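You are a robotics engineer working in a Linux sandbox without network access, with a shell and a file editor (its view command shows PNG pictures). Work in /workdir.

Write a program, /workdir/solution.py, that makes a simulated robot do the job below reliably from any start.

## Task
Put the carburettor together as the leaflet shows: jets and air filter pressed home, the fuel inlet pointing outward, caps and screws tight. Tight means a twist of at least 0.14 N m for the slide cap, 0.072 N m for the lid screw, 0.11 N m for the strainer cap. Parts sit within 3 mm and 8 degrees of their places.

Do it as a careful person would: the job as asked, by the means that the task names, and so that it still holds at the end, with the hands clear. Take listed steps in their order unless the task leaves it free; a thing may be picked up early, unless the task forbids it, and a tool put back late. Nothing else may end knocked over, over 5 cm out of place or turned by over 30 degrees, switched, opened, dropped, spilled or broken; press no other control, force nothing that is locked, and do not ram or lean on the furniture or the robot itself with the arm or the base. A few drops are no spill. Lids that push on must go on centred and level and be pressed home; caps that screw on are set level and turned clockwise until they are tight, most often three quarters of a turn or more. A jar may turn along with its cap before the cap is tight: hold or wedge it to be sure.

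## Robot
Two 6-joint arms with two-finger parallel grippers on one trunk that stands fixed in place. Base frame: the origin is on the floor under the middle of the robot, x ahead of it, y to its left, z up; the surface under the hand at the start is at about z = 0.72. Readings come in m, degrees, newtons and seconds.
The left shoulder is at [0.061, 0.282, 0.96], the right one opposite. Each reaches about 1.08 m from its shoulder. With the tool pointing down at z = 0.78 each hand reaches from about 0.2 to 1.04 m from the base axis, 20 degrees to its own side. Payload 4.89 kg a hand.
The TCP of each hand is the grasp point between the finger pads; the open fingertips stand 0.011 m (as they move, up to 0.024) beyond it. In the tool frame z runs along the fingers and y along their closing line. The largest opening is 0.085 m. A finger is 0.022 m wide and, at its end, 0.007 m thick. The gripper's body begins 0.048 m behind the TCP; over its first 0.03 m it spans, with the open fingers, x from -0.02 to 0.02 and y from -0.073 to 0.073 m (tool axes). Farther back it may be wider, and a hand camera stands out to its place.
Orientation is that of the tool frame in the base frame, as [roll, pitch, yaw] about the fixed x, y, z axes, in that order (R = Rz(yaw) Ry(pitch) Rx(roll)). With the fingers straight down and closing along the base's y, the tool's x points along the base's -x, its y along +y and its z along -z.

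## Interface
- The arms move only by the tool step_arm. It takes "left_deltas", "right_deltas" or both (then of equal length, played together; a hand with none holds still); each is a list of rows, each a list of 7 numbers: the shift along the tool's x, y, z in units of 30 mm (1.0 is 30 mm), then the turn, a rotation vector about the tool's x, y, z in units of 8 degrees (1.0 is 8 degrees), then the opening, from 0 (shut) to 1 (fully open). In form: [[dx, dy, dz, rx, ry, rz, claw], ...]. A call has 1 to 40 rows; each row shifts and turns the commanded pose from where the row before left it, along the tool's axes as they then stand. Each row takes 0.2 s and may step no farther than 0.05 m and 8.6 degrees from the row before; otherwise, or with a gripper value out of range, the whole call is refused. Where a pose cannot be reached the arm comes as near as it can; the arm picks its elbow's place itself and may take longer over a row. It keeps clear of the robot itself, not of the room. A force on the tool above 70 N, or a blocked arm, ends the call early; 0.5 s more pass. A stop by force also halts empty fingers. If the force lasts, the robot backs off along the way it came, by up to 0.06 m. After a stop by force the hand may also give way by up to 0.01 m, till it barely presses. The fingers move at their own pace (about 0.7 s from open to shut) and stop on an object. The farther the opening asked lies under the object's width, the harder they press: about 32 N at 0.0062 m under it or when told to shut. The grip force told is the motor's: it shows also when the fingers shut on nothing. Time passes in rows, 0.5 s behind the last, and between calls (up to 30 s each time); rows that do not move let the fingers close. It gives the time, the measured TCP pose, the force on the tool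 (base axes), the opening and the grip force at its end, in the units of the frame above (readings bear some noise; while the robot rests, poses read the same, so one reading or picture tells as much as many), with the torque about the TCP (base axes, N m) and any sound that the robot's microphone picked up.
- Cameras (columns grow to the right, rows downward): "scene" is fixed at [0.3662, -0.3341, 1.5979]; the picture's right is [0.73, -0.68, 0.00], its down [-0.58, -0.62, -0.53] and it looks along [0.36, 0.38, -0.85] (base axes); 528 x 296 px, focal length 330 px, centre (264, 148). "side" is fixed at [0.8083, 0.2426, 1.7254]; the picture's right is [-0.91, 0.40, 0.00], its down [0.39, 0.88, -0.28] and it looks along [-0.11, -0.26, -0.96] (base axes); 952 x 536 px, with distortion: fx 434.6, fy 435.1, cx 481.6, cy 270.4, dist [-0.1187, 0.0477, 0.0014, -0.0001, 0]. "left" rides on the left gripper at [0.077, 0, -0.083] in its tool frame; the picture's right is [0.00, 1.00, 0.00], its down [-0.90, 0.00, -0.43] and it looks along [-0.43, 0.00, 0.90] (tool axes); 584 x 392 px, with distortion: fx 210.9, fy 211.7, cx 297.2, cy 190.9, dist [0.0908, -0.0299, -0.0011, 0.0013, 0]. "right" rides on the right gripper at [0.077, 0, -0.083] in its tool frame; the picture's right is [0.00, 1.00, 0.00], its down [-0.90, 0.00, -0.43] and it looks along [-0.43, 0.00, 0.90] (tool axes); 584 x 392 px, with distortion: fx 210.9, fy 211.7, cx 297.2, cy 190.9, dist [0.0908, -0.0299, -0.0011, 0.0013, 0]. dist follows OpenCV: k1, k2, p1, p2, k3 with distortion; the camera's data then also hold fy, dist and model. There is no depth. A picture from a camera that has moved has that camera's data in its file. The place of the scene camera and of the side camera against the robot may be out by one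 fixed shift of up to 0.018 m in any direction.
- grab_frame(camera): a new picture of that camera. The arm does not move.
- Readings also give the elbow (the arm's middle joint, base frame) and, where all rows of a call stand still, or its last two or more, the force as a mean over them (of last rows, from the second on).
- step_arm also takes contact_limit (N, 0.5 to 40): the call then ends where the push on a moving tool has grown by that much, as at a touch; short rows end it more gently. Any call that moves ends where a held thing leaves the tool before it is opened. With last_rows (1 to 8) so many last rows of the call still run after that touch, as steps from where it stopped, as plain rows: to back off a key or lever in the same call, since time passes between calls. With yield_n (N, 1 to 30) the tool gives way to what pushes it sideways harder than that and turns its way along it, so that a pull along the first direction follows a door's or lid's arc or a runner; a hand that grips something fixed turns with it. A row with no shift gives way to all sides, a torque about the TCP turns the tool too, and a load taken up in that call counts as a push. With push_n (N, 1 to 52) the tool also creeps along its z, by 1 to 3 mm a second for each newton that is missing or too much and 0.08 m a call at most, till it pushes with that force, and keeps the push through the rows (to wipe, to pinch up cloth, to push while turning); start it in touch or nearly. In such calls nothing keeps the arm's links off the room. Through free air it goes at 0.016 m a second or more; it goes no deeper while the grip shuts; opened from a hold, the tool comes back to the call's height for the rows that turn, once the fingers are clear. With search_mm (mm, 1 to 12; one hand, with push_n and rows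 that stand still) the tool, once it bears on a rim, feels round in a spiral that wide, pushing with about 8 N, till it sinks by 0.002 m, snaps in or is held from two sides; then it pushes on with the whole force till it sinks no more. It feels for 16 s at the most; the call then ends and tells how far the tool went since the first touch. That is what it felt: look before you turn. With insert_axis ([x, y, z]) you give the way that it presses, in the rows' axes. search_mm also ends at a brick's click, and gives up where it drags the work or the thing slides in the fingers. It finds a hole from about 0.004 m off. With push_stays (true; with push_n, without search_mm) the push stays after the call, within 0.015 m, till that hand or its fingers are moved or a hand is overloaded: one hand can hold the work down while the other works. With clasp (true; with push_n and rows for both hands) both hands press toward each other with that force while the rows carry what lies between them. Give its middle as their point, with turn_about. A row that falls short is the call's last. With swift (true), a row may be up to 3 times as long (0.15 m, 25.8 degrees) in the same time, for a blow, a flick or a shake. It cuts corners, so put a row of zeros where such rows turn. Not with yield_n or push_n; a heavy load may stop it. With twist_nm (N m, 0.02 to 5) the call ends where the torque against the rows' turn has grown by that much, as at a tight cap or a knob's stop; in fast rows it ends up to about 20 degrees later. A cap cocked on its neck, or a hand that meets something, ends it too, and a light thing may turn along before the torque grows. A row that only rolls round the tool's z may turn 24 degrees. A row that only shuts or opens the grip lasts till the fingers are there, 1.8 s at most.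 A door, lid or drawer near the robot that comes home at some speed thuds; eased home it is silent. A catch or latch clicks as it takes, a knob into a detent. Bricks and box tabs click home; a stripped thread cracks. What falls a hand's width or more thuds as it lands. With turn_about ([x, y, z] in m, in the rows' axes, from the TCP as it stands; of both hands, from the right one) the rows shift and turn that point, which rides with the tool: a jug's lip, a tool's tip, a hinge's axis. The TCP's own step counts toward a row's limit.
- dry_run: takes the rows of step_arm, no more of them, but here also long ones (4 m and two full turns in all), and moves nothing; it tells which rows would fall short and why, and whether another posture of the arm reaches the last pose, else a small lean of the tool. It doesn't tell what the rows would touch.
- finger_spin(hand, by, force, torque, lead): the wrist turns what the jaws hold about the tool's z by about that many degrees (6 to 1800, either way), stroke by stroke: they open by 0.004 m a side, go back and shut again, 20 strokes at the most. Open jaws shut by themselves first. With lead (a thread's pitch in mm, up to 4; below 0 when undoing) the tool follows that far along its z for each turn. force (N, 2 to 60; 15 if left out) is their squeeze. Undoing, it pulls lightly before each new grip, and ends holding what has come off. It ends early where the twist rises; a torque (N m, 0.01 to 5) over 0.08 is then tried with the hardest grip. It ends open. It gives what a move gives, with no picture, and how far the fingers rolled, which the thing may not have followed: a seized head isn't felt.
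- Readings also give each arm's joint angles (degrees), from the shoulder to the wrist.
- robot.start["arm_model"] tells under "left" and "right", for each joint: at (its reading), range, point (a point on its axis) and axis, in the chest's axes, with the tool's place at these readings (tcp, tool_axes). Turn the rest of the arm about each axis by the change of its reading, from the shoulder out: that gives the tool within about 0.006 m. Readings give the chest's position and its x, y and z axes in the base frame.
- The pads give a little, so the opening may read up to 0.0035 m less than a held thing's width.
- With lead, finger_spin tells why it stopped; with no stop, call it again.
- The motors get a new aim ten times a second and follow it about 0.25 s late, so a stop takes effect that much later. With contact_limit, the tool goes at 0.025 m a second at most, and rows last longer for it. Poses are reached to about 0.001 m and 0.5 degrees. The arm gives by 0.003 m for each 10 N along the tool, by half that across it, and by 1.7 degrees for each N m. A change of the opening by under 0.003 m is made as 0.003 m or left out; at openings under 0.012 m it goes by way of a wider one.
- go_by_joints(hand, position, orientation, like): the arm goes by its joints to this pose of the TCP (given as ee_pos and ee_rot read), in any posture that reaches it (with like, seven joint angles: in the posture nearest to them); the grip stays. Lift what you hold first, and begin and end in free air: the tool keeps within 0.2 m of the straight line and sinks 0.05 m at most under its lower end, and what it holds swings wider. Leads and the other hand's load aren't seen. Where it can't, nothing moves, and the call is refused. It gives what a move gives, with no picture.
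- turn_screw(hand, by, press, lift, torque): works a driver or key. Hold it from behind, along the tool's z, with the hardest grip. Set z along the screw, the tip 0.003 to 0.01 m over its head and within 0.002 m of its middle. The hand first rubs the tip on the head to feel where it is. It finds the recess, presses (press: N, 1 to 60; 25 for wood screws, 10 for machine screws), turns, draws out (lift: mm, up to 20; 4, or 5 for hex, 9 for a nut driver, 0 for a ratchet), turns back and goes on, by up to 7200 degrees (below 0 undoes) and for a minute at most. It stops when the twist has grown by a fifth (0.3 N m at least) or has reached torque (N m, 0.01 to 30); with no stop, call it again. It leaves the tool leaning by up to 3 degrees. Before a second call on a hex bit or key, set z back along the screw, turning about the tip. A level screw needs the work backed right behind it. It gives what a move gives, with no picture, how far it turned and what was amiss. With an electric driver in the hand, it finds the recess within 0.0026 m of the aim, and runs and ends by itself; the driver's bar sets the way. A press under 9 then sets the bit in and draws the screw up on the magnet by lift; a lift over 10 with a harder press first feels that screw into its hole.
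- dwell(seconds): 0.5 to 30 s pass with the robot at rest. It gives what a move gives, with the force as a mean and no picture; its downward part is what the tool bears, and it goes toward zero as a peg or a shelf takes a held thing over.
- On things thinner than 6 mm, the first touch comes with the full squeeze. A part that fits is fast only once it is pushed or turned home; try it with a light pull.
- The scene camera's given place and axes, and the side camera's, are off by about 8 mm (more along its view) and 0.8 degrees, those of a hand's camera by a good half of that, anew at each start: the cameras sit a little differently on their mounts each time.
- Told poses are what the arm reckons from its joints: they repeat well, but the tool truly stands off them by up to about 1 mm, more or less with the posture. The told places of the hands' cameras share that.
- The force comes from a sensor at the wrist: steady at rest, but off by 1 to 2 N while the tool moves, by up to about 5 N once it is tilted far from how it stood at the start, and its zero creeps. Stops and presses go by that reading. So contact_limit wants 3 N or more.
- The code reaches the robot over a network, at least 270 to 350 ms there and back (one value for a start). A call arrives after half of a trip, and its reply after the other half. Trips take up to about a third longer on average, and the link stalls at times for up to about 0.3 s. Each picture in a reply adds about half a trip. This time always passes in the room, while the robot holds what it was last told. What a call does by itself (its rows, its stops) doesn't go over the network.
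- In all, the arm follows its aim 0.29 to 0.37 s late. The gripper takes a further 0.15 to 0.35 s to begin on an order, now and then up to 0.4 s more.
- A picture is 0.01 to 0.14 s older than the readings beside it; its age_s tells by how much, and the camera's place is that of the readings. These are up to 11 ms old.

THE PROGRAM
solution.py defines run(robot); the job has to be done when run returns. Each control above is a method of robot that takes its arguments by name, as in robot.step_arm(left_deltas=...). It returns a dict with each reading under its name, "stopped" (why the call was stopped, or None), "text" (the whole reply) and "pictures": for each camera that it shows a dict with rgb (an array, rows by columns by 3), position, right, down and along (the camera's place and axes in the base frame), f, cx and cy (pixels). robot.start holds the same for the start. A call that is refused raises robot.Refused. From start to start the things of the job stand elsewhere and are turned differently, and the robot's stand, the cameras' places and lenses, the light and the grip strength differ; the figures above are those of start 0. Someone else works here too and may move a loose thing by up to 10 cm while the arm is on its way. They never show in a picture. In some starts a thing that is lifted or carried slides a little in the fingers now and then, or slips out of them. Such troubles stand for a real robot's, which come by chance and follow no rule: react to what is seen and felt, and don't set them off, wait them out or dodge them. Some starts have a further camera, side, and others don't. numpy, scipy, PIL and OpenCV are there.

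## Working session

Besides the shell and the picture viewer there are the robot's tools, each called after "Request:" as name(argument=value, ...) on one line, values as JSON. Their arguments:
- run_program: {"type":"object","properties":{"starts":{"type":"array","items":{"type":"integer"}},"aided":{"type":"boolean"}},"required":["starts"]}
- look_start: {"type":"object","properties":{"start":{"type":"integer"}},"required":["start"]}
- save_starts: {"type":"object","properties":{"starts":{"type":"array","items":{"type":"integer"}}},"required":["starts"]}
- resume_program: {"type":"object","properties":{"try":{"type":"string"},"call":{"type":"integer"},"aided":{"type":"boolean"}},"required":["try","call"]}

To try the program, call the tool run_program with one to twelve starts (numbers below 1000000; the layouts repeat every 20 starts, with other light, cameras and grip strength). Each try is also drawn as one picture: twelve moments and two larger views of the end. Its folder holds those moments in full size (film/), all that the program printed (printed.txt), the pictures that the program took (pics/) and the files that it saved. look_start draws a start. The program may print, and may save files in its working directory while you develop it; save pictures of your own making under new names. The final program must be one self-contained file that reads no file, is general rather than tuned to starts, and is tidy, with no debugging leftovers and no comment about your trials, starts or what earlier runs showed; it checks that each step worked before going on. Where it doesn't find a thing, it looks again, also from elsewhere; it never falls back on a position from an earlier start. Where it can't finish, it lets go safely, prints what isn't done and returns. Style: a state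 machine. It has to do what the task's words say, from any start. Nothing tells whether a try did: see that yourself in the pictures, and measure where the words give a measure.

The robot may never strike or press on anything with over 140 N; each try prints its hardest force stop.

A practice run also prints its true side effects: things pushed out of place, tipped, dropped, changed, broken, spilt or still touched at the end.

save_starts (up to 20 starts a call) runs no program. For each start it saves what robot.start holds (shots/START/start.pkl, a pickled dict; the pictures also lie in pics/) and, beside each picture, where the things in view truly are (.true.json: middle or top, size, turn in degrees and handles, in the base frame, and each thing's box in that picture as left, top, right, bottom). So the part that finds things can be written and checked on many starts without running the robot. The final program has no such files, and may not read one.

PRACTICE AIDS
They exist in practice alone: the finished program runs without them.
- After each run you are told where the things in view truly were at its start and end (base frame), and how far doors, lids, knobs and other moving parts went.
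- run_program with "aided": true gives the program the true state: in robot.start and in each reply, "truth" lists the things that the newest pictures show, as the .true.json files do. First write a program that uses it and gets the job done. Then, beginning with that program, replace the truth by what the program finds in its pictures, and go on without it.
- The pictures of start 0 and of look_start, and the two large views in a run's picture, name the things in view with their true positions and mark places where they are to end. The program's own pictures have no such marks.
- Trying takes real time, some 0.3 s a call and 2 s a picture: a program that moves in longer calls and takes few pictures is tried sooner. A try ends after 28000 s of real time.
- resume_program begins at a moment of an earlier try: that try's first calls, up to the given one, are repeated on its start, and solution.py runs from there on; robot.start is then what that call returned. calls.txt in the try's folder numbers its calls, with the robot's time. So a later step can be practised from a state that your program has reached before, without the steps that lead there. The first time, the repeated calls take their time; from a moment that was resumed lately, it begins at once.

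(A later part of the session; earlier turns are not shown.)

```bash
cd /workdir && cat src/a_head.py src/b_shapes.py
```

```text
"""Assembles the carburettor in the order of its leaflet.

The hand cameras are calibrated on the carburettor body. Every part is found by fitting a model of
its shape to several pictures, stood upright where needed, measured again in the fingers, fitted by
feel and then checked. Lengths are in metres, except in the shape tables, which are in millimetres.
"""
import copy
import itertools
from dataclasses import dataclass, field

import cv2
import numpy as np
from scipy.optimize import least_squares
from scipy.spatial.transform import Rotation

MM = 0.001
X, Y, Z = np.eye(3)
RANDOM = np.random.default_rng(1)


class Trouble(Exception):
    """A step went wrong in a way that another look and another try may cure."""


# --------------------------------------------------------------------------------------- geometry

def unit(v):
    v = np.asarray(v, float)
    return v / (np.linalg.norm(v, axis=-1, keepdims=True) + 1e-12)


def length(v):
    return np.linalg.norm(v, axis=-1)


def dot(a, b):
    return np.sum(a * b, axis=-1)


def angle(a, b):
    return np.degrees(np.arccos(np.clip(dot(unit(a), unit(b)), -1, 1)))


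def heading(degrees):
    a = np.radians(degrees)
    return np.stack([np.cos(a), np.sin(a), 0 * a], -1)


def turn(axis, degrees):
    return Rotation.from_rotvec(unit(axis) * np.radians(degrees)).as_matrix()


def swing(a, b):
    """The smallest rotation that takes direction a to direction b."""
    axis = np.cross(a, b)
    return turn(axis if length(axis) > 1e-9 else np.cross(a, [0.6, 0.8, 0.0]), angle(a, b))


def frame(z, toward_x):
    """Axes, as columns, with the given z and with x as near as may be to the other direction."""
    z = unit(z)
    y = unit(np.cross(z, toward_x))
    return np.stack([np.cross(y, z), y, z + 0 * y], -1)


class Pose:
    """A rigid placement: position p and axes R."""

    def __init__(self, p=(0, 0, 0), R=np.eye(3)):
        self.p, self.R = np.array(p, float), np.array(R, float)

    def __call__(self, points):
        return np.asarray(points) @ self.R.T + self.p

    def __mul__(self, other):
        return Pose(self(other.p), self.R @ other.R)

    def local(self, points):
        return (np.asarray(points) - self.p) @ self.R

    def inverse(self):
        return Pose(-self.R.T @ self.p, self.R.T)

    def shifted(self, by):
        return Pose(self.p + by, self.R)

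    def nudged(self, step):
        """Moved by step[:3] and turned in place by the rotation vector step[3:]."""
        return Pose(self.p + step[:3], Rotation.from_rotvec(step[3:]).as_matrix() @ self.R)

    def step_to(self, other):
        return np.r_[other.p - self.p, Rotation.from_matrix(other.R @ self.R.T).as_rotvec()]

    @property
    def axis(self):
        return self.R[:, 2]


# ----------------------------------------------------------------------------------------- shapes

NOTHING, BRASS, GREY, CREAM, RED, GREEN, WOOD, DARK = range(8)


class Piece:
    """A flat section drawn out from z0 to z1: a disc or ring, a box, or the two-eared flange."""

    EAR_SPAN, EAR_RADIUS = 30 * MM, 6.5 * MM

    def __init__(self, kind, size, z0, z1, colour, bore=0.0, at=(0, 0, 0), along=Z, edges=True, mouths=(1,),
                 bore_span=(-999, 999), bevel=0.0):
        self.kind, self.size, self.bevel = kind, np.multiply(size, MM), bevel * MM
        self.bore, self.bore_span = bore * MM, np.multiply(bore_span, MM)
        self.z0, self.z1, self.colour, self.edges = z0 * MM, z1 * MM, colour, edges
        self.pose = Pose(np.multiply(at, MM), swing(Z, along))
        self.mouths = [(self.z0, self.z1)[end] for end in mouths]
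        self.rings = {}
        self.cage = self.skin(max(4 * MM, np.max(self.size) / 8))

    def distance(self, points):
        """Distance to the surface, below zero inside."""
        q = self.pose.local(points)
        x, y = np.abs(q[..., 0]), np.abs(q[..., 1])
        if self.kind == "box":
            a, b = x - self.size[0], y - self.size[1]
            d = np.hypot(np.maximum(a, 0), np.maximum(b, 0)) + np.minimum(np.maximum(a, b), 0)
        elif self.kind == "flange":
            s = (self.size[0] - self.EAR_RADIUS) / self.EAR_SPAN
            t = np.clip(x - y * s / np.sqrt(1 - s * s), 0, self.EAR_SPAN)
            d = np.hypot(x - t, y) - (self.size[0] - s * t)
            d = np.maximum(d, self.size[1] - np.hypot(x - self.EAR_SPAN, y))
        else:
            d = np.hypot(x, y) - self.size
        z = q[..., 2]
        d, h = d + self.bevel, np.maximum(self.z0 - z, z - self.z1) + self.bevel
        d = np.hypot(np.maximum(d, 0), np.maximum(h, 0)) + np.minimum(np.maximum(d, h), 0) - self.bevel
        if self.bore:
            low, high = self.bore_span
            d = np.maximum(d, np.minimum(self.bore - np.hypot(x, y), np.minimum(z - low, high - z)))
        return d

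    def loops(self, spacing):
        """The section's outlines as (points, outward normals, is a hole)."""
        if spacing not in self.rings:
            self.rings[spacing] = self.trace(spacing)
        return self.rings[spacing]

    def trace(self, spacing):
        def hull(centres, radii):
            n = heading(np.arange(0.25, 360, 0.5))
            k = np.argmax(n @ centres.T + radii, 1)
            ring = centres[k] + n * radii[k, None]
            ring = np.vstack([ring, ring[:1]])
            run = np.r_[0, np.cumsum(length(np.diff(ring, axis=0)) + 1e-9)]
            at = np.linspace(0, run[-1], max(12, int(run[-1] / spacing)), endpoint=False) + 1e-4
            before, after = (np.stack([np.interp(at + e, run, c) for c in ring.T], -1) for e in (0, 1e-4))
            return before, np.cross(unit(after - before), Z)

        holes = [(0 * X, self.bore)] if self.bore else []
        if self.kind == "box":
            corners = np.array(list(itertools.product((-1, 1), (-1, 1), (0,)))) * np.r_[self.size, 0]
            outer = hull(corners, np.full(4, 1e-5))
        elif self.kind == "flange":
            ears = np.outer([0, -1, 1], X * self.EAR_SPAN)
            outer = hull(ears, np.array([self.size[0], self.EAR_RADIUS, self.EAR_RADIUS]))
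            holes += [(ear, self.size[1]) for ear in ears[1:]]
        else:
            outer = hull(np.zeros((1, 3)), np.array([self.size]))
        inner = [hull(centre[None], np.array([radius])) for centre, radius in holes]
        return [(*outer, False)] + [(points, -normals, True) for points, normals in inner]

    def skin(self, spacing):
        """Points spread over the outer wall."""
        levels = np.linspace(self.z0, self.z1, 2 + int((self.z1 - self.z0) / spacing))
        return self.pose((self.loops(spacing)[0][0] + levels[:, None, None] * Z).reshape(-1, 3))

    def contours(self, eye, spacing):
        """Points and tangents of the rims and side lines that may show as edges from the eye."""
        eye = self.pose.local(eye)
        points, tangents = [], []
        for ring, normals, is_hole in self.loops(spacing):
            for z, outward in ((self.z0, -Z), (self.z1, Z)):
                sight = eye - ring - z * Z
                endwise, sideways = dot(sight, outward)[:, None], dot(sight, normals)[:, None]
                grazed = np.where(endwise * sideways < 0, abs(endwise) * normals + abs(sideways) * outward,
                                  normals + outward)
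                if not is_hole or (endwise[0] > 0 and z in self.mouths):
                    points.append(ring + z * Z + (0 if is_hole else self.bevel) * (unit(grazed) - normals - outward))
                    tangents.append(np.cross(Z, normals))
        ring, normals, _ = self.loops(spacing / 8)[0]
        facing = dot(eye - ring, normals) > 0
        levels = np.arange(self.z0 + self.bevel + spacing / 2, self.z1 - self.bevel, spacing)
        for corner in ring[facing != np.roll(facing, 1)]:
            points.append(corner + levels[:, None] * Z)
            tangents.append(np.tile(Z, (len(levels), 1)))
        return self.pose(np.vstack(points)), np.vstack(tangents) @ self.pose.R.T


def disc(diameter, z0, z1, colour, bore=0.0, **more):
    return Piece("disc", diameter / 2, z0, z1, colour, bore / 2, **more)


def box(x, y, z, colour=DARK, **more):
    size, middle = (np.ptp(x) / 2, np.ptp(y) / 2), (np.mean(x), np.mean(y), 0)
    return Piece("box", size, min(z), max(z), colour, at=middle, **more)


def flange(width, hole, z0, z1, colour, bore=0.0, **more):
    return Piece("flange", (width / 2, hole / 2), z0, z1, colour, bore / 2, **more)


@dataclass
class Outline:
    """Edge points of a shape seen from one side, with the colours to be expected on both sides."""
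    points: np.ndarray
    normals: np.ndarray
    inner: np.ndarray
    outer: np.ndarray

    def __getitem__(self, keep):
        return Outline(self.points[keep], self.normals[keep], self.inner[keep], self.outer[keep])


class Shape:
    """A solid made of pieces. A round one looks alike from all sides of its z axis."""

    def __init__(self, *pieces, is_round=True, spacing=1.5 * MM):
        self.pieces, self.is_round, self.spacing = pieces, is_round, spacing
        self.skin = np.vstack([piece.skin(max(spacing, 2 * MM)) for piece in pieces])
        self.middle = np.round((self.skin.min(0) + self.skin.max(0)) / 2, 4)
        self.reach = length(self.skin - self.middle).max()
        self.feelers = self.skin[RANDOM.permutation(len(self.skin))[:400]]
        self.outlines = {}

    def distance(self, points):
        return np.min([piece.distance(points) for piece in self.pieces], 0)

    def cast(self, eye, targets):
        """For rays from the eye through the targets: the range and colour of the first surface."""
        rays = unit(targets - eye)
        centre = dot(self.middle - eye, rays)
        ranges, colours = np.maximum(centre - self.reach, 0), np.full(len(rays), NOTHING)
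        live = np.flatnonzero(length(eye + rays * centre[:, None] - self.middle) < self.reach)
        while len(live):
            gaps = np.array([piece.distance(eye + rays[live] * ranges[live, None]) for piece in self.pieces])
            hit = gaps.min(0) < 0
            colours[live[hit]] = np.array([piece.colour for piece in self.pieces])[gaps.argmin(0)[hit]]
            ranges[live] += np.where(hit, 0, np.maximum(gaps.min(0), 0.6 * MM))
            live = live[~hit & (ranges[live] < centre[live] + self.reach)]
        return np.where(colours == NOTHING, np.inf, ranges), colours

    def outline(self, eye):
        """The edges that show from the eye, which is given in the shape's own axes."""
        found = [piece.contours(eye, self.spacing) for piece in self.pieces if piece.edges]
        points, tangents = (np.vstack(column) for column in zip(*found))
        normals = unit(np.cross(tangents, points - eye))
        depth = length(points - eye)
        near = np.maximum(*[self.cast(eye, points + s * 0.2 * MM * normals)[0] for s in (-1, 1)])
        keep = (near > depth - 1.2 * MM) & (self.distance(points) > -0.2 * MM)
        points, normals, silhouette = points[keep], normals[keep], np.isinf(near[keep])
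        (_, inner), (_, outer) = (self.cast(eye, points + s * 0.9 * MM * normals) for s in (-1, 1))
        flip = inner == NOTHING
        found = Outline(points, np.where(flip[:, None], -normals, normals),
                        np.where(flip, outer, inner), np.where(flip, inner, outer))
        return found[(found.inner != NOTHING) & (silhouette | (found.outer != NOTHING))]

    def stock_outline(self, key, count=60):
        """Points, normals, colours and relative length of the outline from a direction on a coarse grid."""
        if key not in self.outlines:
            polar, bearing = np.radians(10 * key[0] + 5), 20 * key[1]
            whole = self.outline(self.middle + 0.17 * (np.sin(polar) * heading(bearing) + np.cos(polar) * Z))
            weight = np.cumsum(np.where(whole.outer == whole.inner, 0.5, 1.0))
            few = whole[np.searchsorted(weight, (np.arange(count) + 0.5) * weight[-1] / count)]
            extent = weight[-1] * self.spacing / (2 * np.pi * self.reach)
            self.outlines[key] = (np.float32(few.points - self.middle), np.float32(few.normals), few.inner, extent)
        return self.outlines[key]


SLIDE = Shape(disc(19, 0, 36, BRASS, bore=12.2, bore_span=(14, 99), bevel=1))
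SPRING = Shape(disc(11, 0, 32, GREY, bore=8.5, mouths=(0, 1), bevel=0.5))
SLIDE_CAP = Shape(disc(34, 0, 13.5, GREY, bore=25, bore_span=(-1, 11), mouths=(0,), bevel=1.5),
                  disc(8.8, 13.5, 22, BRASS))
MAIN_JET = Shape(disc(5.3, 0, 23, BRASS, bevel=1), disc(11, 23, 37, BRASS, bevel=1))
IDLE_JET = Shape(disc(4, 0, 16, BRASS, bevel=0.7), disc(8, 16, 29, BRASS, bevel=0.7))
FLOAT = Shape(disc(30, 0, 25, CREAM, bevel=2), disc(3, 25, 34, BRASS))
GASKET = Shape(flange(48, 5.5, 0, 1.5, RED, bore=36.5), is_round=False)
LID = Shape(flange(48, 5, 0, 4, GREY), disc(41, 1, 9, GREY, bevel=2), disc(22, 9, 23, GREY),
            disc(18, 23, 32, GREY, bore=13), disc(6, 11, 32, BRASS, at=(0, 0, 16), along=Y, bevel=1), is_round=False)
SCREW = Shape(disc(4, 0, 13, GREY, bevel=0.5), disc(9, 12.5, 15.5, GREY), disc(8.6, 12.6, 17.6, GREY, bevel=2.3),
              spacing=MM)
STRAINER = Shape(disc(12, 0, 2, CREAM, bevel=0.4), disc(11, 2, 18, GREY), disc(12, 18, 20, CREAM, bevel=0.4))
STRAINER_CAP = Shape(disc(26, 0, 19, BRASS, bore=19, bore_span=(-1, 16), mouths=(0,), bevel=1.3))
FILTER = Shape(disc(34, 0, 14, DARK), disc(56, 14, 17, GREY, bevel=0.7), disc(53, 17, 40, RED),
               disc(56, 40, 43, GREY, bevel=0.7))
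SCREWDRIVER = Shape(disc(6, 0, 100, GREY), disc(33, 100, 204, GREEN), spacing=3 * MM)

# The body's origin lies on the board under the slide's tower; x points to the leaflet, y to the chamber.
CHAMBER, INTAKE, MAIN_BOSS, IDLE_BOSS = (0, 54, 0), (-52, 0, 0), (14, -34, 0), (-14, -34, 0)
BODY = Shape(
    box((-72, 72), (-90, 90), (0, 8), GREEN), box((41, 49), (-25, 25), (8, 68), GREEN),
    disc(24.2, 77, 85.5, GREY, bore=19.6), disc(27, 25, 77, GREY, bore=19.6, mouths=()),
    flange(48, 4.7, 67, 73.3, GREY, bore=34, at=CHAMBER), disc(35.6, 73.3, 76.8, GREY, bore=32, at=CHAMBER),
    disc(38, 25, 67, GREY, bore=32, at=CHAMBER, mouths=()),
    disc(15.2, 30, 64.5, GREY, bore=5.8, at=MAIN_BOSS), disc(15.2, 30, 64.5, GREY, bore=4.2, at=IDLE_BOSS),
    disc(27.2, 40, 72.3, GREY, bore=21.8, at=INTAKE),
    disc(27, -55, 41, GREY, at=(0, 0, 40), along=X, edges=False),
    box((-22, 22), (-42, 36), (20, 30), GREY, edges=False), box((-21, 21), (-82, -48), (7, 8), GREY, edges=False),
    is_round=False, spacing=2 * MM)
FITTINGS = [Shape(piece) for piece in (
    disc(14, 0, 25, WOOD, at=(-5, -150, 0)), disc(11, 0, 17, WOOD, at=(-5, -200, 0)),
    disc(22, 0, 7, WOOD, at=(65, -205, 0)), disc(23, 0, 6, WOOD, at=(-35, 250, 0)),
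    disc(17.5, 0, 6, WOOD, at=(-35, 150, 0)), disc(17.5, 0, 6, WOOD, at=(-35, 195, 0)),
    box((26, 34), (210, 240), (0, 12), WOOD), box((66, 74), (210, 240), (0, 12), WOOD),
    box((-82, -72), (-20, 20), (0, 7), WOOD), box((72, 82), (-20, 20), (0, 7), WOOD),
    box((-20, 20), (-100, -90), (0, 7), WOOD), box((-20, 20), (90, 100), (0, 7), WOOD))]
BOARD = box((-150, 120), (-390, 390), (-12, 0), WOOD)
BENCH = box((-400, 600), (-1200, 560), (-100, -12))
WALL = box((-900, 900), (552, 700), (-100, 1500))
CLUTTER = box((-300, 500), (-1200, -470), (-12, 255))
LEAFLET = box((0, 100), (-212, 212), (-10, 308))
BOARD_THICKNESS = 12 * MM
LEAFLET_LEAN = 30


def finger_reach(width):
    """How far the fingertips stand beyond the TCP at this opening."""
    return np.sqrt((57.5 * MM) ** 2 - (width / 2 - 5.7 * MM) ** 2) - 33 * MM


def gripper(width, known={}):
    """The gripper in the tool frame, from the pads back to the wrist, with the camera last."""
    half = round(width / MM) / 2
    if half not in known:
        end = finger_reach(2 * half * MM) / MM
        finger = [((-11, 11), (half, half + 7.5), (end - 38, end)),
                  ((-10, 10), (half, half + 13.5), (end - 38, end - 7)),
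                  ((-14, 14), (half, half + 32), (end - 58, end - 36)),
                  ((-20, 20), (max(half - 8, 0), max(half + 34, 54)), (-60, end - 52))]
        pieces = [box(x, np.multiply(y, side), z) for x, y, z in finger for side in (-1, 1)]
        known[half] = Shape(*pieces, box((-20, 20), (-75, 75), (-98, -48)), disc(78, -200, -75, DARK),
                            box((58, 103), (-21, 21), (-124, -82)), is_round=False, spacing=8 * MM)
    return known[half]
```

```bash
cd /workdir && cat src/c_vision.py src/d_find.py
```

```text
# ----------------------------------------------------------------------------------------- vision

CHANNEL_WEIGHTS = np.float32([1.0, 3.0, 1.8])


@dataclass
class Solid:
    """A shape in its place."""
    shape: Shape
    pose: Pose

    @property
    def middle(self):
        return self.pose(self.shape.middle)

    def hides(self, eye, points):
        ranges, _ = self.shape.cast(self.pose.local(eye), self.pose.local(points))
        return ranges < length(points - eye) - 0.8 * MM


class View:
    """A picture of a hand camera, white-balanced so that the board's wood has no colour."""

    def __init__(self, picture, mount, wood, tool, width):
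        axes = np.transpose([picture["right"], picture["down"], picture["along"]])
        self.told = Pose(picture["position"], Rotation.from_matrix(axes).as_matrix())
        self.pose = self.told * mount
        self.focal = np.array([picture["f"], picture.get("fy", picture["f"])])
        self.centre = np.array([picture["cx"], picture["cy"]])
        self.lens = np.array(picture.get("dist", np.zeros(5)), float)
        self.rgb = picture["rgb"]
        self.fingers, self.width = Solid(gripper(width), tool), width
        self.clear = self.unmasked(self.fingers.shape.pieces[:9], tool, 5)
        self.balance(wood)

    def unmasked(self, pieces, pose, border=3):
        """Ones where the pieces do not cover the picture."""
        mask = np.ones(self.rgb.shape[:2], np.float32)
        for piece in pieces:
            pixels = self.project(pose(piece.cage), limit=6.0)
            pixels = pixels[pixels[:, 0] > -5000]
            if len(pixels) > 2:
                cv2.fillConvexPoly(mask, cv2.convexHull(np.int32(np.round(pixels))), 0)
        return cv2.erode(mask, np.ones((border, border), np.uint8))

    def without(self, solids):
        """The same view, blind to what the solids cover; wood and green paint cannot pass for a part."""
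        other = copy.copy(self)
        for solid in solids:
            pieces = [piece for piece in solid.shape.pieces if piece.colour not in (WOOD, GREEN)]
            other.clear = other.clear * self.unmasked(pieces, solid.pose)
        return other

    def balance(self, wood):
        """Derives a brightness and two colour channels, in which edges mix linearly."""
        def channels(rgb):
            red, green, blue = cv2.split(rgb.astype(np.float32) / np.float32(wood))
            return cv2.merge([(red + green) / 2, red - green, blue - green])

        self.wood = wood
        self.soft = cv2.GaussianBlur(channels(self.rgb), (0, 0), 0.7)
        unusual = contrast(self.soft, channels(cv2.medianBlur(np.ascontiguousarray(self.rgb), 61)))
        self.unusual = unusual ** 2 / (unusual ** 2 + 0.15)
        self.grains = {}

    def grain(self, blur):
        """Edge strength from 0 to 1, as a vector at twice the edge's angle, spread over blur pixels."""
        if not self.grains:
            across, upward = (cv2.Sobel(self.soft * CHANNEL_WEIGHTS, -1, *order) / 4 for order in ((1, 0), (0, 1)))
            power = dot(across, across) + dot(upward, upward) + 1e-9
            strength = np.sqrt(power) / (self.soft[..., 0] + 0.15)
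            strength = np.maximum(strength - 0.7 * cv2.medianBlur(strength, 5).clip(0, 0.06), 0)
            doubled = cv2.merge([dot(across, across) - dot(upward, upward), 2 * dot(across, upward)])
            self.grains[0] = doubled * (strength / (strength + 0.15) / power)[..., None]
        if blur not in self.grains:
            self.grains[blur] = cv2.GaussianBlur(self.grains[0], (0, 0), blur) * (1 + blur / 4)
        return self.grains[blur]

    def project(self, points, pose=None, limit=3.0):
        q = (pose or self.pose).local(points)
        depth = np.maximum(q[..., 2], 1e-4)
        x, y = q[..., 0] / depth, q[..., 1] / depth
        square = x * x + y * y
        r = np.minimum(square, 2.0)
        k1, k2, p1, p2, k3 = self.lens
        gain = 1 + r * (k1 + r * (k2 + r * k3))
        u = x * gain + 2 * p1 * x * y + p2 * (r + 2 * x * x)
        v = y * gain + 2 * p2 * x * y + p1 * (r + 2 * y * y)
        return np.where((square < limit)[..., None], np.stack([u, v], -1) * self.focal + self.centre, -9999.0)

    def rays(self, pixels):
        matrix = np.array([[self.focal[0], 0, self.centre[0]], [0, self.focal[1], self.centre[1]], [0, 0, 1]])
        flat = cv2.undistortPoints(np.reshape(pixels, (-1, 1, 2)).astype(float), matrix, self.lens)[:, 0]
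        return unit(np.c_[flat, np.ones(len(flat))]) @ self.pose.R.T

    def on_level(self, pixels, z):
        rays = self.rays(pixels)
        return self.pose.p + rays * ((z - self.pose.p[2]) / np.minimum(rays[:, 2], -0.05))[:, None]

    def sees(self, points):
        return sample(self.clear, self.project(points)) > 0.5

    def across(self, points, normals):
        """Where edge points lie in the picture, and the direction across the edge there."""
        pixels = self.project(points)
        along = unit(self.project(points + 1e-4 * np.cross(normals, unit(points - self.pose.p))) - pixels)
        across = np.stack([-along[..., 1], along[..., 0]], -1)
        return pixels, across * np.sign(dot(across, self.project(points + 1e-4 * normals) - pixels))[..., None]


def sample(image, pixels, smooth=cv2.INTER_LINEAR):
    """The image's values at any array of pixel positions; zero outside."""
    flat = np.reshape(pixels, (-1, 2)).astype(np.float32)
    padded = np.pad(flat, ((0, -len(flat) % 512 or 512), (0, 0))).reshape(-1, 512, 2)
    values = cv2.remap(image, padded, None, smooth).reshape(-1, *image.shape[2:])
    return values[:len(flat)].reshape(pixels.shape[:-1] + image.shape[2:])


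def contrast(a, b):
    """How far two samples differ for their brightness; colour counts for more, as shadows spare it."""
    change = (a - b) * CHANNEL_WEIGHTS
    return length(change) / ((a[..., 0] + b[..., 0]) / 2 + 0.15)


@dataclass
class Edges:
    """Edges found in one view for points of a model."""
    view: View
    points: np.ndarray
    found: np.ndarray
    across: np.ndarray
    weight: np.ndarray

    def misses(self, pose, camera=None):
        return dot(self.view.project(pose(self.points), camera) - self.found, self.across) * self.weight


def visible_outline(view, solid, others=()):
    outline = solid.shape.outline(solid.pose.local(view.pose.p))
    points = solid.pose(outline.points)
    height, width = view.clear.shape
    pixels = view.project(points)
    keep = np.all((pixels > 4) & (pixels < [width - 5, height - 5]), 1)
    for other in others:
        keep[keep] = ~other.hides(view.pose.p, points[keep])
    return outline[keep]


def find_edges(view, outline, pose, reach):
    """Looks across each edge of the outline, reach pixels to either side, for the picture's own edge."""
    pixels, across = view.across(pose(outline.points), outline.normals @ pose.R.T)
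    steps = np.arange(-reach - 0.75, reach + 0.76, 0.25)
    line = sample(view.soft, pixels[:, None] + steps[:, None] * across[:, None], cv2.INTER_CUBIC)
    change = length((line[:, 4:] - line[:, :-4]) * CHANNEL_WEIGHTS)
    strength = change / (line[:, :, 0].mean(1, keepdims=True) + 0.15)
    middle, offsets = strength[:, 1:-1], steps[3:-3]
    peaks = (middle >= strength[:, :-2]) & (middle > strength[:, 2:])
    merit = peaks * np.sqrt(middle) * np.exp(-0.5 * (offsets / reach) ** 2)
    rows, best = np.arange(len(merit)), merit.argmax(1)
    low, top, high = (strength[rows, best + k] for k in range(3))
    offset = offsets[best] + 0.125 * (high - low) / np.maximum(2 * top - low - high, 1e-6)
    keep = (merit[rows, best] > 0) & (top > 0.03)
    weight = np.sqrt(top / (top + 0.1))
    return Edges(view, outline.points[keep], (pixels + offset[:, None] * across)[keep], across[keep], weight[keep])


def robust_step(misses, spread, drift, scale):
    """Minimises misses(step), heeding outliers little, while drift + step stays within its spread."""
    step = np.zeros(len(spread))
    base = misses(step)
    slopes = np.stack([(misses(1e-5 * e) - base) / 1e-5 for e in np.eye(len(spread))], 1)
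    for _ in range(6):
        weight = 1 / (1 + ((base + slopes @ step) / scale) ** 2)
        normal = (slopes.T * weight) @ slopes + np.diag(1 / spread ** 2)
        step = -np.linalg.solve(normal, (slopes.T * weight) @ base + drift / spread ** 2)
    return step


def spread(shift_mm, turn_degrees):
    return np.r_[np.ones(3) * shift_mm * MM, np.ones(3) * np.radians(turn_degrees)]


def refine(solid, views, freedom, others=(), reaches=(3, 2, 1.5, 1.2), own_fingers=True):
    """Fits the solid's pose to the edges in the views; freedom is how far it may be from its guess."""
    centre = Pose(solid.shape.middle)
    guess = now = solid.pose * centre
    back = centre.inverse()
    outlines = []
    for count, reach in enumerate(reaches):
        if count % 2 == 0:
            outlines = [visible_outline(view, Solid(solid.shape, now * back), others) for view in views]
            if own_fingers:
                outlines = [o[view.sees((now * back)(o.points))] for o, view in zip(outlines, views)]
        edges = [find_edges(view, outline, now * back, reach) for view, outline in zip(views, outlines)]
        now = now.nudged(robust_step(lambda step: np.concatenate([e.misses(now.nudged(step) * back) for e in edges]),
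                                     freedom, guess.step_to(now), 0.3 * reach))
    hits = sum(np.sum(np.abs(e.misses(now * back)) < 0.7 * e.weight) for e in edges)
    return Solid(solid.shape, now * back), hits / max(sum(len(o.points) for o in outlines), 30)


def best_match(view, outline, pose, reach):
    """Where an outline's points lie in the picture once it is shifted and scaled onto the edges."""
    def merit(depth, shifts):
        pixels, across = view.across(pose(outline.points) + depth * sight, outline.normals @ pose.R.T)
        at = pixels + shifts[:, None]
        strength = contrast(sample(view.soft, at + across), sample(view.soft, at - across))
        score = np.mean(strength / (strength + 0.25), 1)
        return score.max(), shifts[score.argmax()], at[score.argmax()]

    def grid(half, step):
        return np.array(list(itertools.product(np.arange(-half, half + 0.1, step), repeat=2)))

    sight = unit(pose(outline.points).mean(0) - view.pose.p)
    shift = max((merit(depth, grid(reach, 1.5)) for depth in (-8 * MM, 0, 8 * MM)), key=lambda m: m[0])[1]
    return max((merit(depth, shift + grid(4, 1)) for depth in np.arange(-16, 17, 2) * MM), key=lambda m: m[0])[2]


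def calibrate(views, body, mount):
    """Solves for the camera's seat on the hand and the body's place from views of the body."""
    freedom = np.r_[spread(3, 0.1), spread(20, (0.005, 0.005, 5))]
    for count, reach in enumerate((None, 4, 3, 3, 2, 2, 1.5, 1.5, 1.2, 1.2)):
        if count in (0, 1, 5):
            outlines = [visible_outline(view, Solid(BODY, body)) for view in views]
            outlines = [o[view.sees(body(o.points))] for o, view in zip(outlines, views)]
        if reach is None:
            edges = []
            for view, outline in zip(views, outlines):
                few = outline[::len(outline.points) // 150 + 1]
                points, moved = few.points, best_match(view, few, body, 24)
                edges += [Edges(view, points, moved, np.tile(e, (len(points), 1)), 1.0) for e in np.eye(2)]
        else:
            edges = [find_edges(view, outline, body, reach) for view, outline in zip(views, outlines)]
        drift = np.r_[Pose().step_to(mount), 0, 0, 0, Pose().step_to(body)[3:5], 0]
        step = robust_step(lambda s: np.concatenate([e.misses(body.nudged(s[6:]), e.view.told * mount.nudged(s[:6]))
                                                     for e in edges]), freedom, drift, 0.3 * (reach or 10))
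        mount, body = mount.nudged(step[:6]), body.nudged(step[6:])
        for view in views:
            view.pose = view.told * mount
    misses = np.concatenate([np.abs(e.misses(body)) / e.weight for e in edges])
    return mount, body, np.sum(misses < 0.7) / sum(len(o.points) for o in outlines)



def find_plate(view, level):
    """How clearly the view shows the body's green plate, and the body's rough place."""
    cell = 4 * MM
    xs, ys = np.arange(0.3, 1.0, cell), np.arange(-0.5, 0.5, cell)
    pixels = view.project(np.stack(np.broadcast_arrays(xs[:, None], ys, level + 8 * MM), -1))
    red, green, blue = cv2.split(sample(view.rgb.astype(np.float32), pixels) + 8)
    greenness = np.clip(np.log(green / red) + 0.5 * np.log(green / blue), -0.1, 0.3) * sample(view.clear, pixels)
    cells = np.arange(-32, 33) * cell
    cells = np.stack(np.broadcast_arrays(cells[:, None], cells, 4 * MM), -1)
    found = []
    for yaw in range(-40, 41, 2):
        gap = BODY.pieces[0].distance(cells @ turn(Z, yaw))
        inside, around = gap < 0, (gap > 0) & (gap < 0.03)
        scores = cv2.filter2D(greenness, -1, np.float32(inside / inside.sum() - around / around.sum()))
        i, j = np.unravel_index(scores.argmax(), scores.shape)
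        found.append((scores[i, j], Pose((xs[i], ys[j], level), turn(Z, yaw))))
    return max(found, key=lambda option: option[0])


def wood_colour(views, body):
    """The board's colour as this camera renders it."""
    spots = body(np.array(list(itertools.product(np.arange(-140, 111, 10), np.arange(-250, 251, 10), [0]))) * MM)
    spots = spots[BODY.distance(body.local(spots)) > 0.03]
    return np.median(np.vstack([sample(view.rgb.astype(np.float32), view.project(spots[view.sees(spots)]))
                                for view in views]), 0)


# ---------------------------------------------------------------------------------- finding parts

# The tint of each colour against the wood: red less green, blue less green, and their spreads.
TINTS = np.float32([(0, 0, 9, 9), (0.15, -0.55, 0.22, 0.22), (-0.15, 0.29, 0.1, 0.15), (-0.11, 0.07, 0.08, 0.14),
                    (0.65, 0, 0.3, 0.25), (-0.45, 0, 0.2, 0.25), (0.02, -0.03, 0.07, 0.09), (-0.1, 0.1, 0.2, 0.25)])


def likeness(samples, colour):
    """How well samples of a view match a colour, from 0 to 1."""
    tint = TINTS[colour]
    off = (samples[..., 1:] / (samples[..., :1] + 0.05) - tint[..., :2]) / tint[..., 2:]
    return np.exp(-0.5 * dot(off, off))


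class Ground:
    """The height of whatever loose parts may rest on, on a grid around the body."""

    CORNER, CELL, SIZE = np.array([-0.4, -0.56]), MM, (700, 1120)

    def __init__(self):
        self.heights = np.full(self.SIZE, -BOARD_THICKNESS)
        cells = np.moveaxis(np.indices(self.SIZE), 0, -1) * self.CELL + self.CORNER
        for piece in (BOARD, BODY.pieces[0], *(shape.pieces[0] for shape in FITTINGS)):
            middle = np.full(self.SIZE + (1,), (piece.z0 + piece.z1) / 2)
            self.heights[piece.distance(np.concatenate([cells, middle], -1)) < 0] = piece.z1

    def under(self, points):
        index = np.int32(np.round((points[..., :2] - self.CORNER) / self.CELL))
        return self.heights[np.clip(index[..., 0], 0, self.SIZE[0] - 1), np.clip(index[..., 1], 0, self.SIZE[1] - 1)]

    def rest(self, shape, middles, axes):
        """The middles, in the body's frame, lowered or raised until the shape just touches."""
        skin = middles[:, None] + (shape.feelers - shape.middle) @ np.swapaxes(axes, 1, 2)
        return middles + np.max(self.under(skin) - skin[..., 2], 1)[:, None] * Z


def resemblance(shape, middles, axes, views, blur=0):
    """For many poses at once, how much more of the shape's edges and colours the views show than chance would."""
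    total, weights = np.zeros(len(middles)), 0.3
    for view in views:
        distance = length(view.pose.p - middles)
        toward = (view.pose.p - middles) / distance[:, None]
        local = np.einsum("nij,ni->nj", axes, toward)
        polar = np.minimum(angle(local, Z) // 10, 17)
        bearing = 0 if shape.is_round else np.round(np.degrees(np.arctan2(local[:, 1], local[:, 0])) / 20) % 18
        keys, which = np.unique(np.int32(polar * 18 + bearing), return_inverse=True)
        stock = [shape.stock_outline(divmod(int(key), 18)) for key in keys]
        points, normals, colours, extent = (np.stack(column)[which] for column in zip(*stock))
        placed = np.swapaxes(frame(axes[..., 2], toward + 1e-6 * X) if shape.is_round else axes, 1, 2)
        points = middles[:, None] + points @ placed
        inward = normals @ placed * (-(1.4 + blur / 2) * distance / view.focal[0])[:, None, None]
        pixels, inner = view.project(points), view.project(points + inward)
        x, y = np.moveaxis(unit(inner - pixels), -1, 0)
        grain = sample(view.grain(blur), pixels)
        edge = np.maximum(grain[..., 0] * (x * x - y * y) + grain[..., 1] * 2 * x * y, 0)
        seen = sample(view.clear, inner)
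        fit = (edge * likeness(sample(view.soft, inner), colours) - 0.1) * seen
        weight = 0.2 / distance.mean() * seen.mean()
        total, weights = total + extent * fit.mean(1) * 0.2 / distance.mean(), weights + weight
    return total / weights


def best_views(views, point, count=4):
    """The nearest views that show the point."""
    around = point + np.vstack([0 * Z, heading(np.arange(0, 360, 60)) * 8 * MM])
    showing = [view for view in views if np.sum(view.sees(around)) > 3]
    return sorted(showing, key=lambda view: length(view.pose.p - point))[:count]


def likely_spots(kind, views, room, count, around=None):
    """Places, in the body's frame, where the views agree that something of the part's colour stands."""
    xs, ys = np.arange(-0.36, 0.22, 3 * MM), np.arange(-0.48, 0.54, 3 * MM)
    if around:
        (x, y, _), radius = room.body.local(around[0]), around[1]
        xs, ys = (c + np.arange(-radius, radius, 3 * MM) for c in (x, y))
    cells = np.stack(np.broadcast_arrays(xs[:, None], ys, 0.0), -1)
    cells[..., 2] = GROUND.under(cells) + kind.spot_height
    points = room.body(cells)
    total, seen = np.zeros(cells.shape[:2]), np.zeros(cells.shape[:2])
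    for view in views:
        marks = view.unusual * likeness(view.soft, kind.colour) * view.clear
        marks = cv2.GaussianBlur(marks, (0, 0), kind.shape.reach * 250)
        marks -= 0.7 * cv2.blur(marks, (int(kind.shape.reach * 4000),) * 2)
        pixels = view.project(points)
        weight = sample(view.clear, pixels) * (0.2 / length(points - view.pose.p)) ** 4
        total, seen = total + weight * np.sqrt(np.maximum(sample(marks, pixels), 0)), seen + weight
    response = np.float32(total / (seen + 0.3))
    response[(room.leaflet.local(points)[..., 0] > 5 * MM) & (LEAFLET.distance(room.leaflet.local(points)) < 0.01)] = 0
    window = np.ones((2 * int(kind.shape.reach / (4 * MM)) + 1,) * 2, np.uint8)
    peaks = (response == cv2.dilate(response, window)) & (response > 0.1)
    return cells[peaks][np.argsort(-response[peaks])[:count]]


def attitudes(kind, on_edge):
    """Axes in which a part may come to rest; on an edge it may lean any way."""
    tilts = set(kind.tilts) | ({18, 36, 54, 72, 108, 126, 144} if on_edge else set())
    if not kind.shape.is_round:
        tilts = [tilt for tilt in tilts if tilt < 40]
    spins = [0] if kind.shape.is_round else range(0, 360, 15)
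    return np.array([turn(heading(bearing), tilt) @ turn(Z, spin) for tilt in tilts for spin in spins
                     for bearing in np.arange(0, 360, 20 / max(np.sin(np.radians(tilt)), 0.05)
                                              * (1 if kind.shape.is_round else 1.5))])


def match_at(kind, spot, views, room):
    """The best resting pose for the part near a spot, with its score."""
    shape, body = kind.shape, room.body
    views = best_views(views, body(spot))
    if len(views) < 2:
        return 0.0, None

    def scores(middles, axes, slack, using=views):
        middles = GROUND.rest(shape, middles, axes)
        blur = round(slack * view_scale * 2) / 2
        inside_leaflet = LEAFLET.distance(room.leaflet.local(body(middles))) < -3 * MM
        return middles, resemblance(shape, body(middles), body.R @ axes, using, blur) - inside_leaflet

    view_scale = views[0].focal[0] / length(views[0].pose.p - body(spot))
    surroundings = spot + heading(np.arange(0, 360, 20))[:, None] * np.linspace(0, shape.reach, 5)[:, None]
    on_edge = np.ptp(GROUND.under(surroundings)) > 0
    step = max(2 * MM, shape.reach / 6)
    shifts = np.array(list(itertools.product(range(-3, 4), range(-3, 4), [0]))) * step
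    shifts, axes = shifts[length(shifts) < 3.2 * step], attitudes(kind, on_edge)
    middles, axes = np.tile(spot + shifts, (len(axes), 1)), np.repeat(axes, len(shifts), 0)
    score = np.concatenate([scores(middles[k:k + 2000], axes[k:k + 2000], step / 2, views[:2])[1]
                            for k in range(0, len(axes), 2000)])
    best = np.argsort(-score)[:24]
    middles, axes = middles[best], axes[best]
    for shrink, survivors in ((1.0, 16), (0.7, 12), (0.5, 8), (0.35, 6), (0.25, 4), (0.18, 3), (0.12, 2), (0.08, 1)):
        brood = 240 // len(axes)
        jitter = RANDOM.normal(size=(len(axes) * brood, 6)) * shrink * (np.arange(len(axes) * brood) % brood > 0)[:, None]
        twist = Rotation.from_rotvec(jitter[:, 3:] * np.radians([8, 8, 8] if on_edge else [0, 0, 8]))
        axes = twist.as_matrix() @ np.repeat(axes, brood, 0)
        middles, score = scores(np.repeat(middles, brood, 0) + 0.6 * step * jitter[:, :3], axes,
                                max(shrink - 0.25, 0) * step / 2)
        best = score.reshape(-1, brood).argmax(1) + np.arange(0, len(score), brood)
        best = best[np.argsort(-score[best])[:survivors]]
        middles, axes, score = middles[best], axes[best], score[best]
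    return score[0], Solid(shape, body * Pose(middles[0] - axes[0] @ shape.middle, axes[0]))


def find(kind, views, room, around=None, count=8):
    """The best match for a kind of part in the views, with its score."""
    found = [match_at(kind, spot, views, room) for spot in likely_spots(kind, views, room, count, around)]
    return max(found, key=lambda match: match[0], default=(0.0, None))


GROUND = Ground()
```

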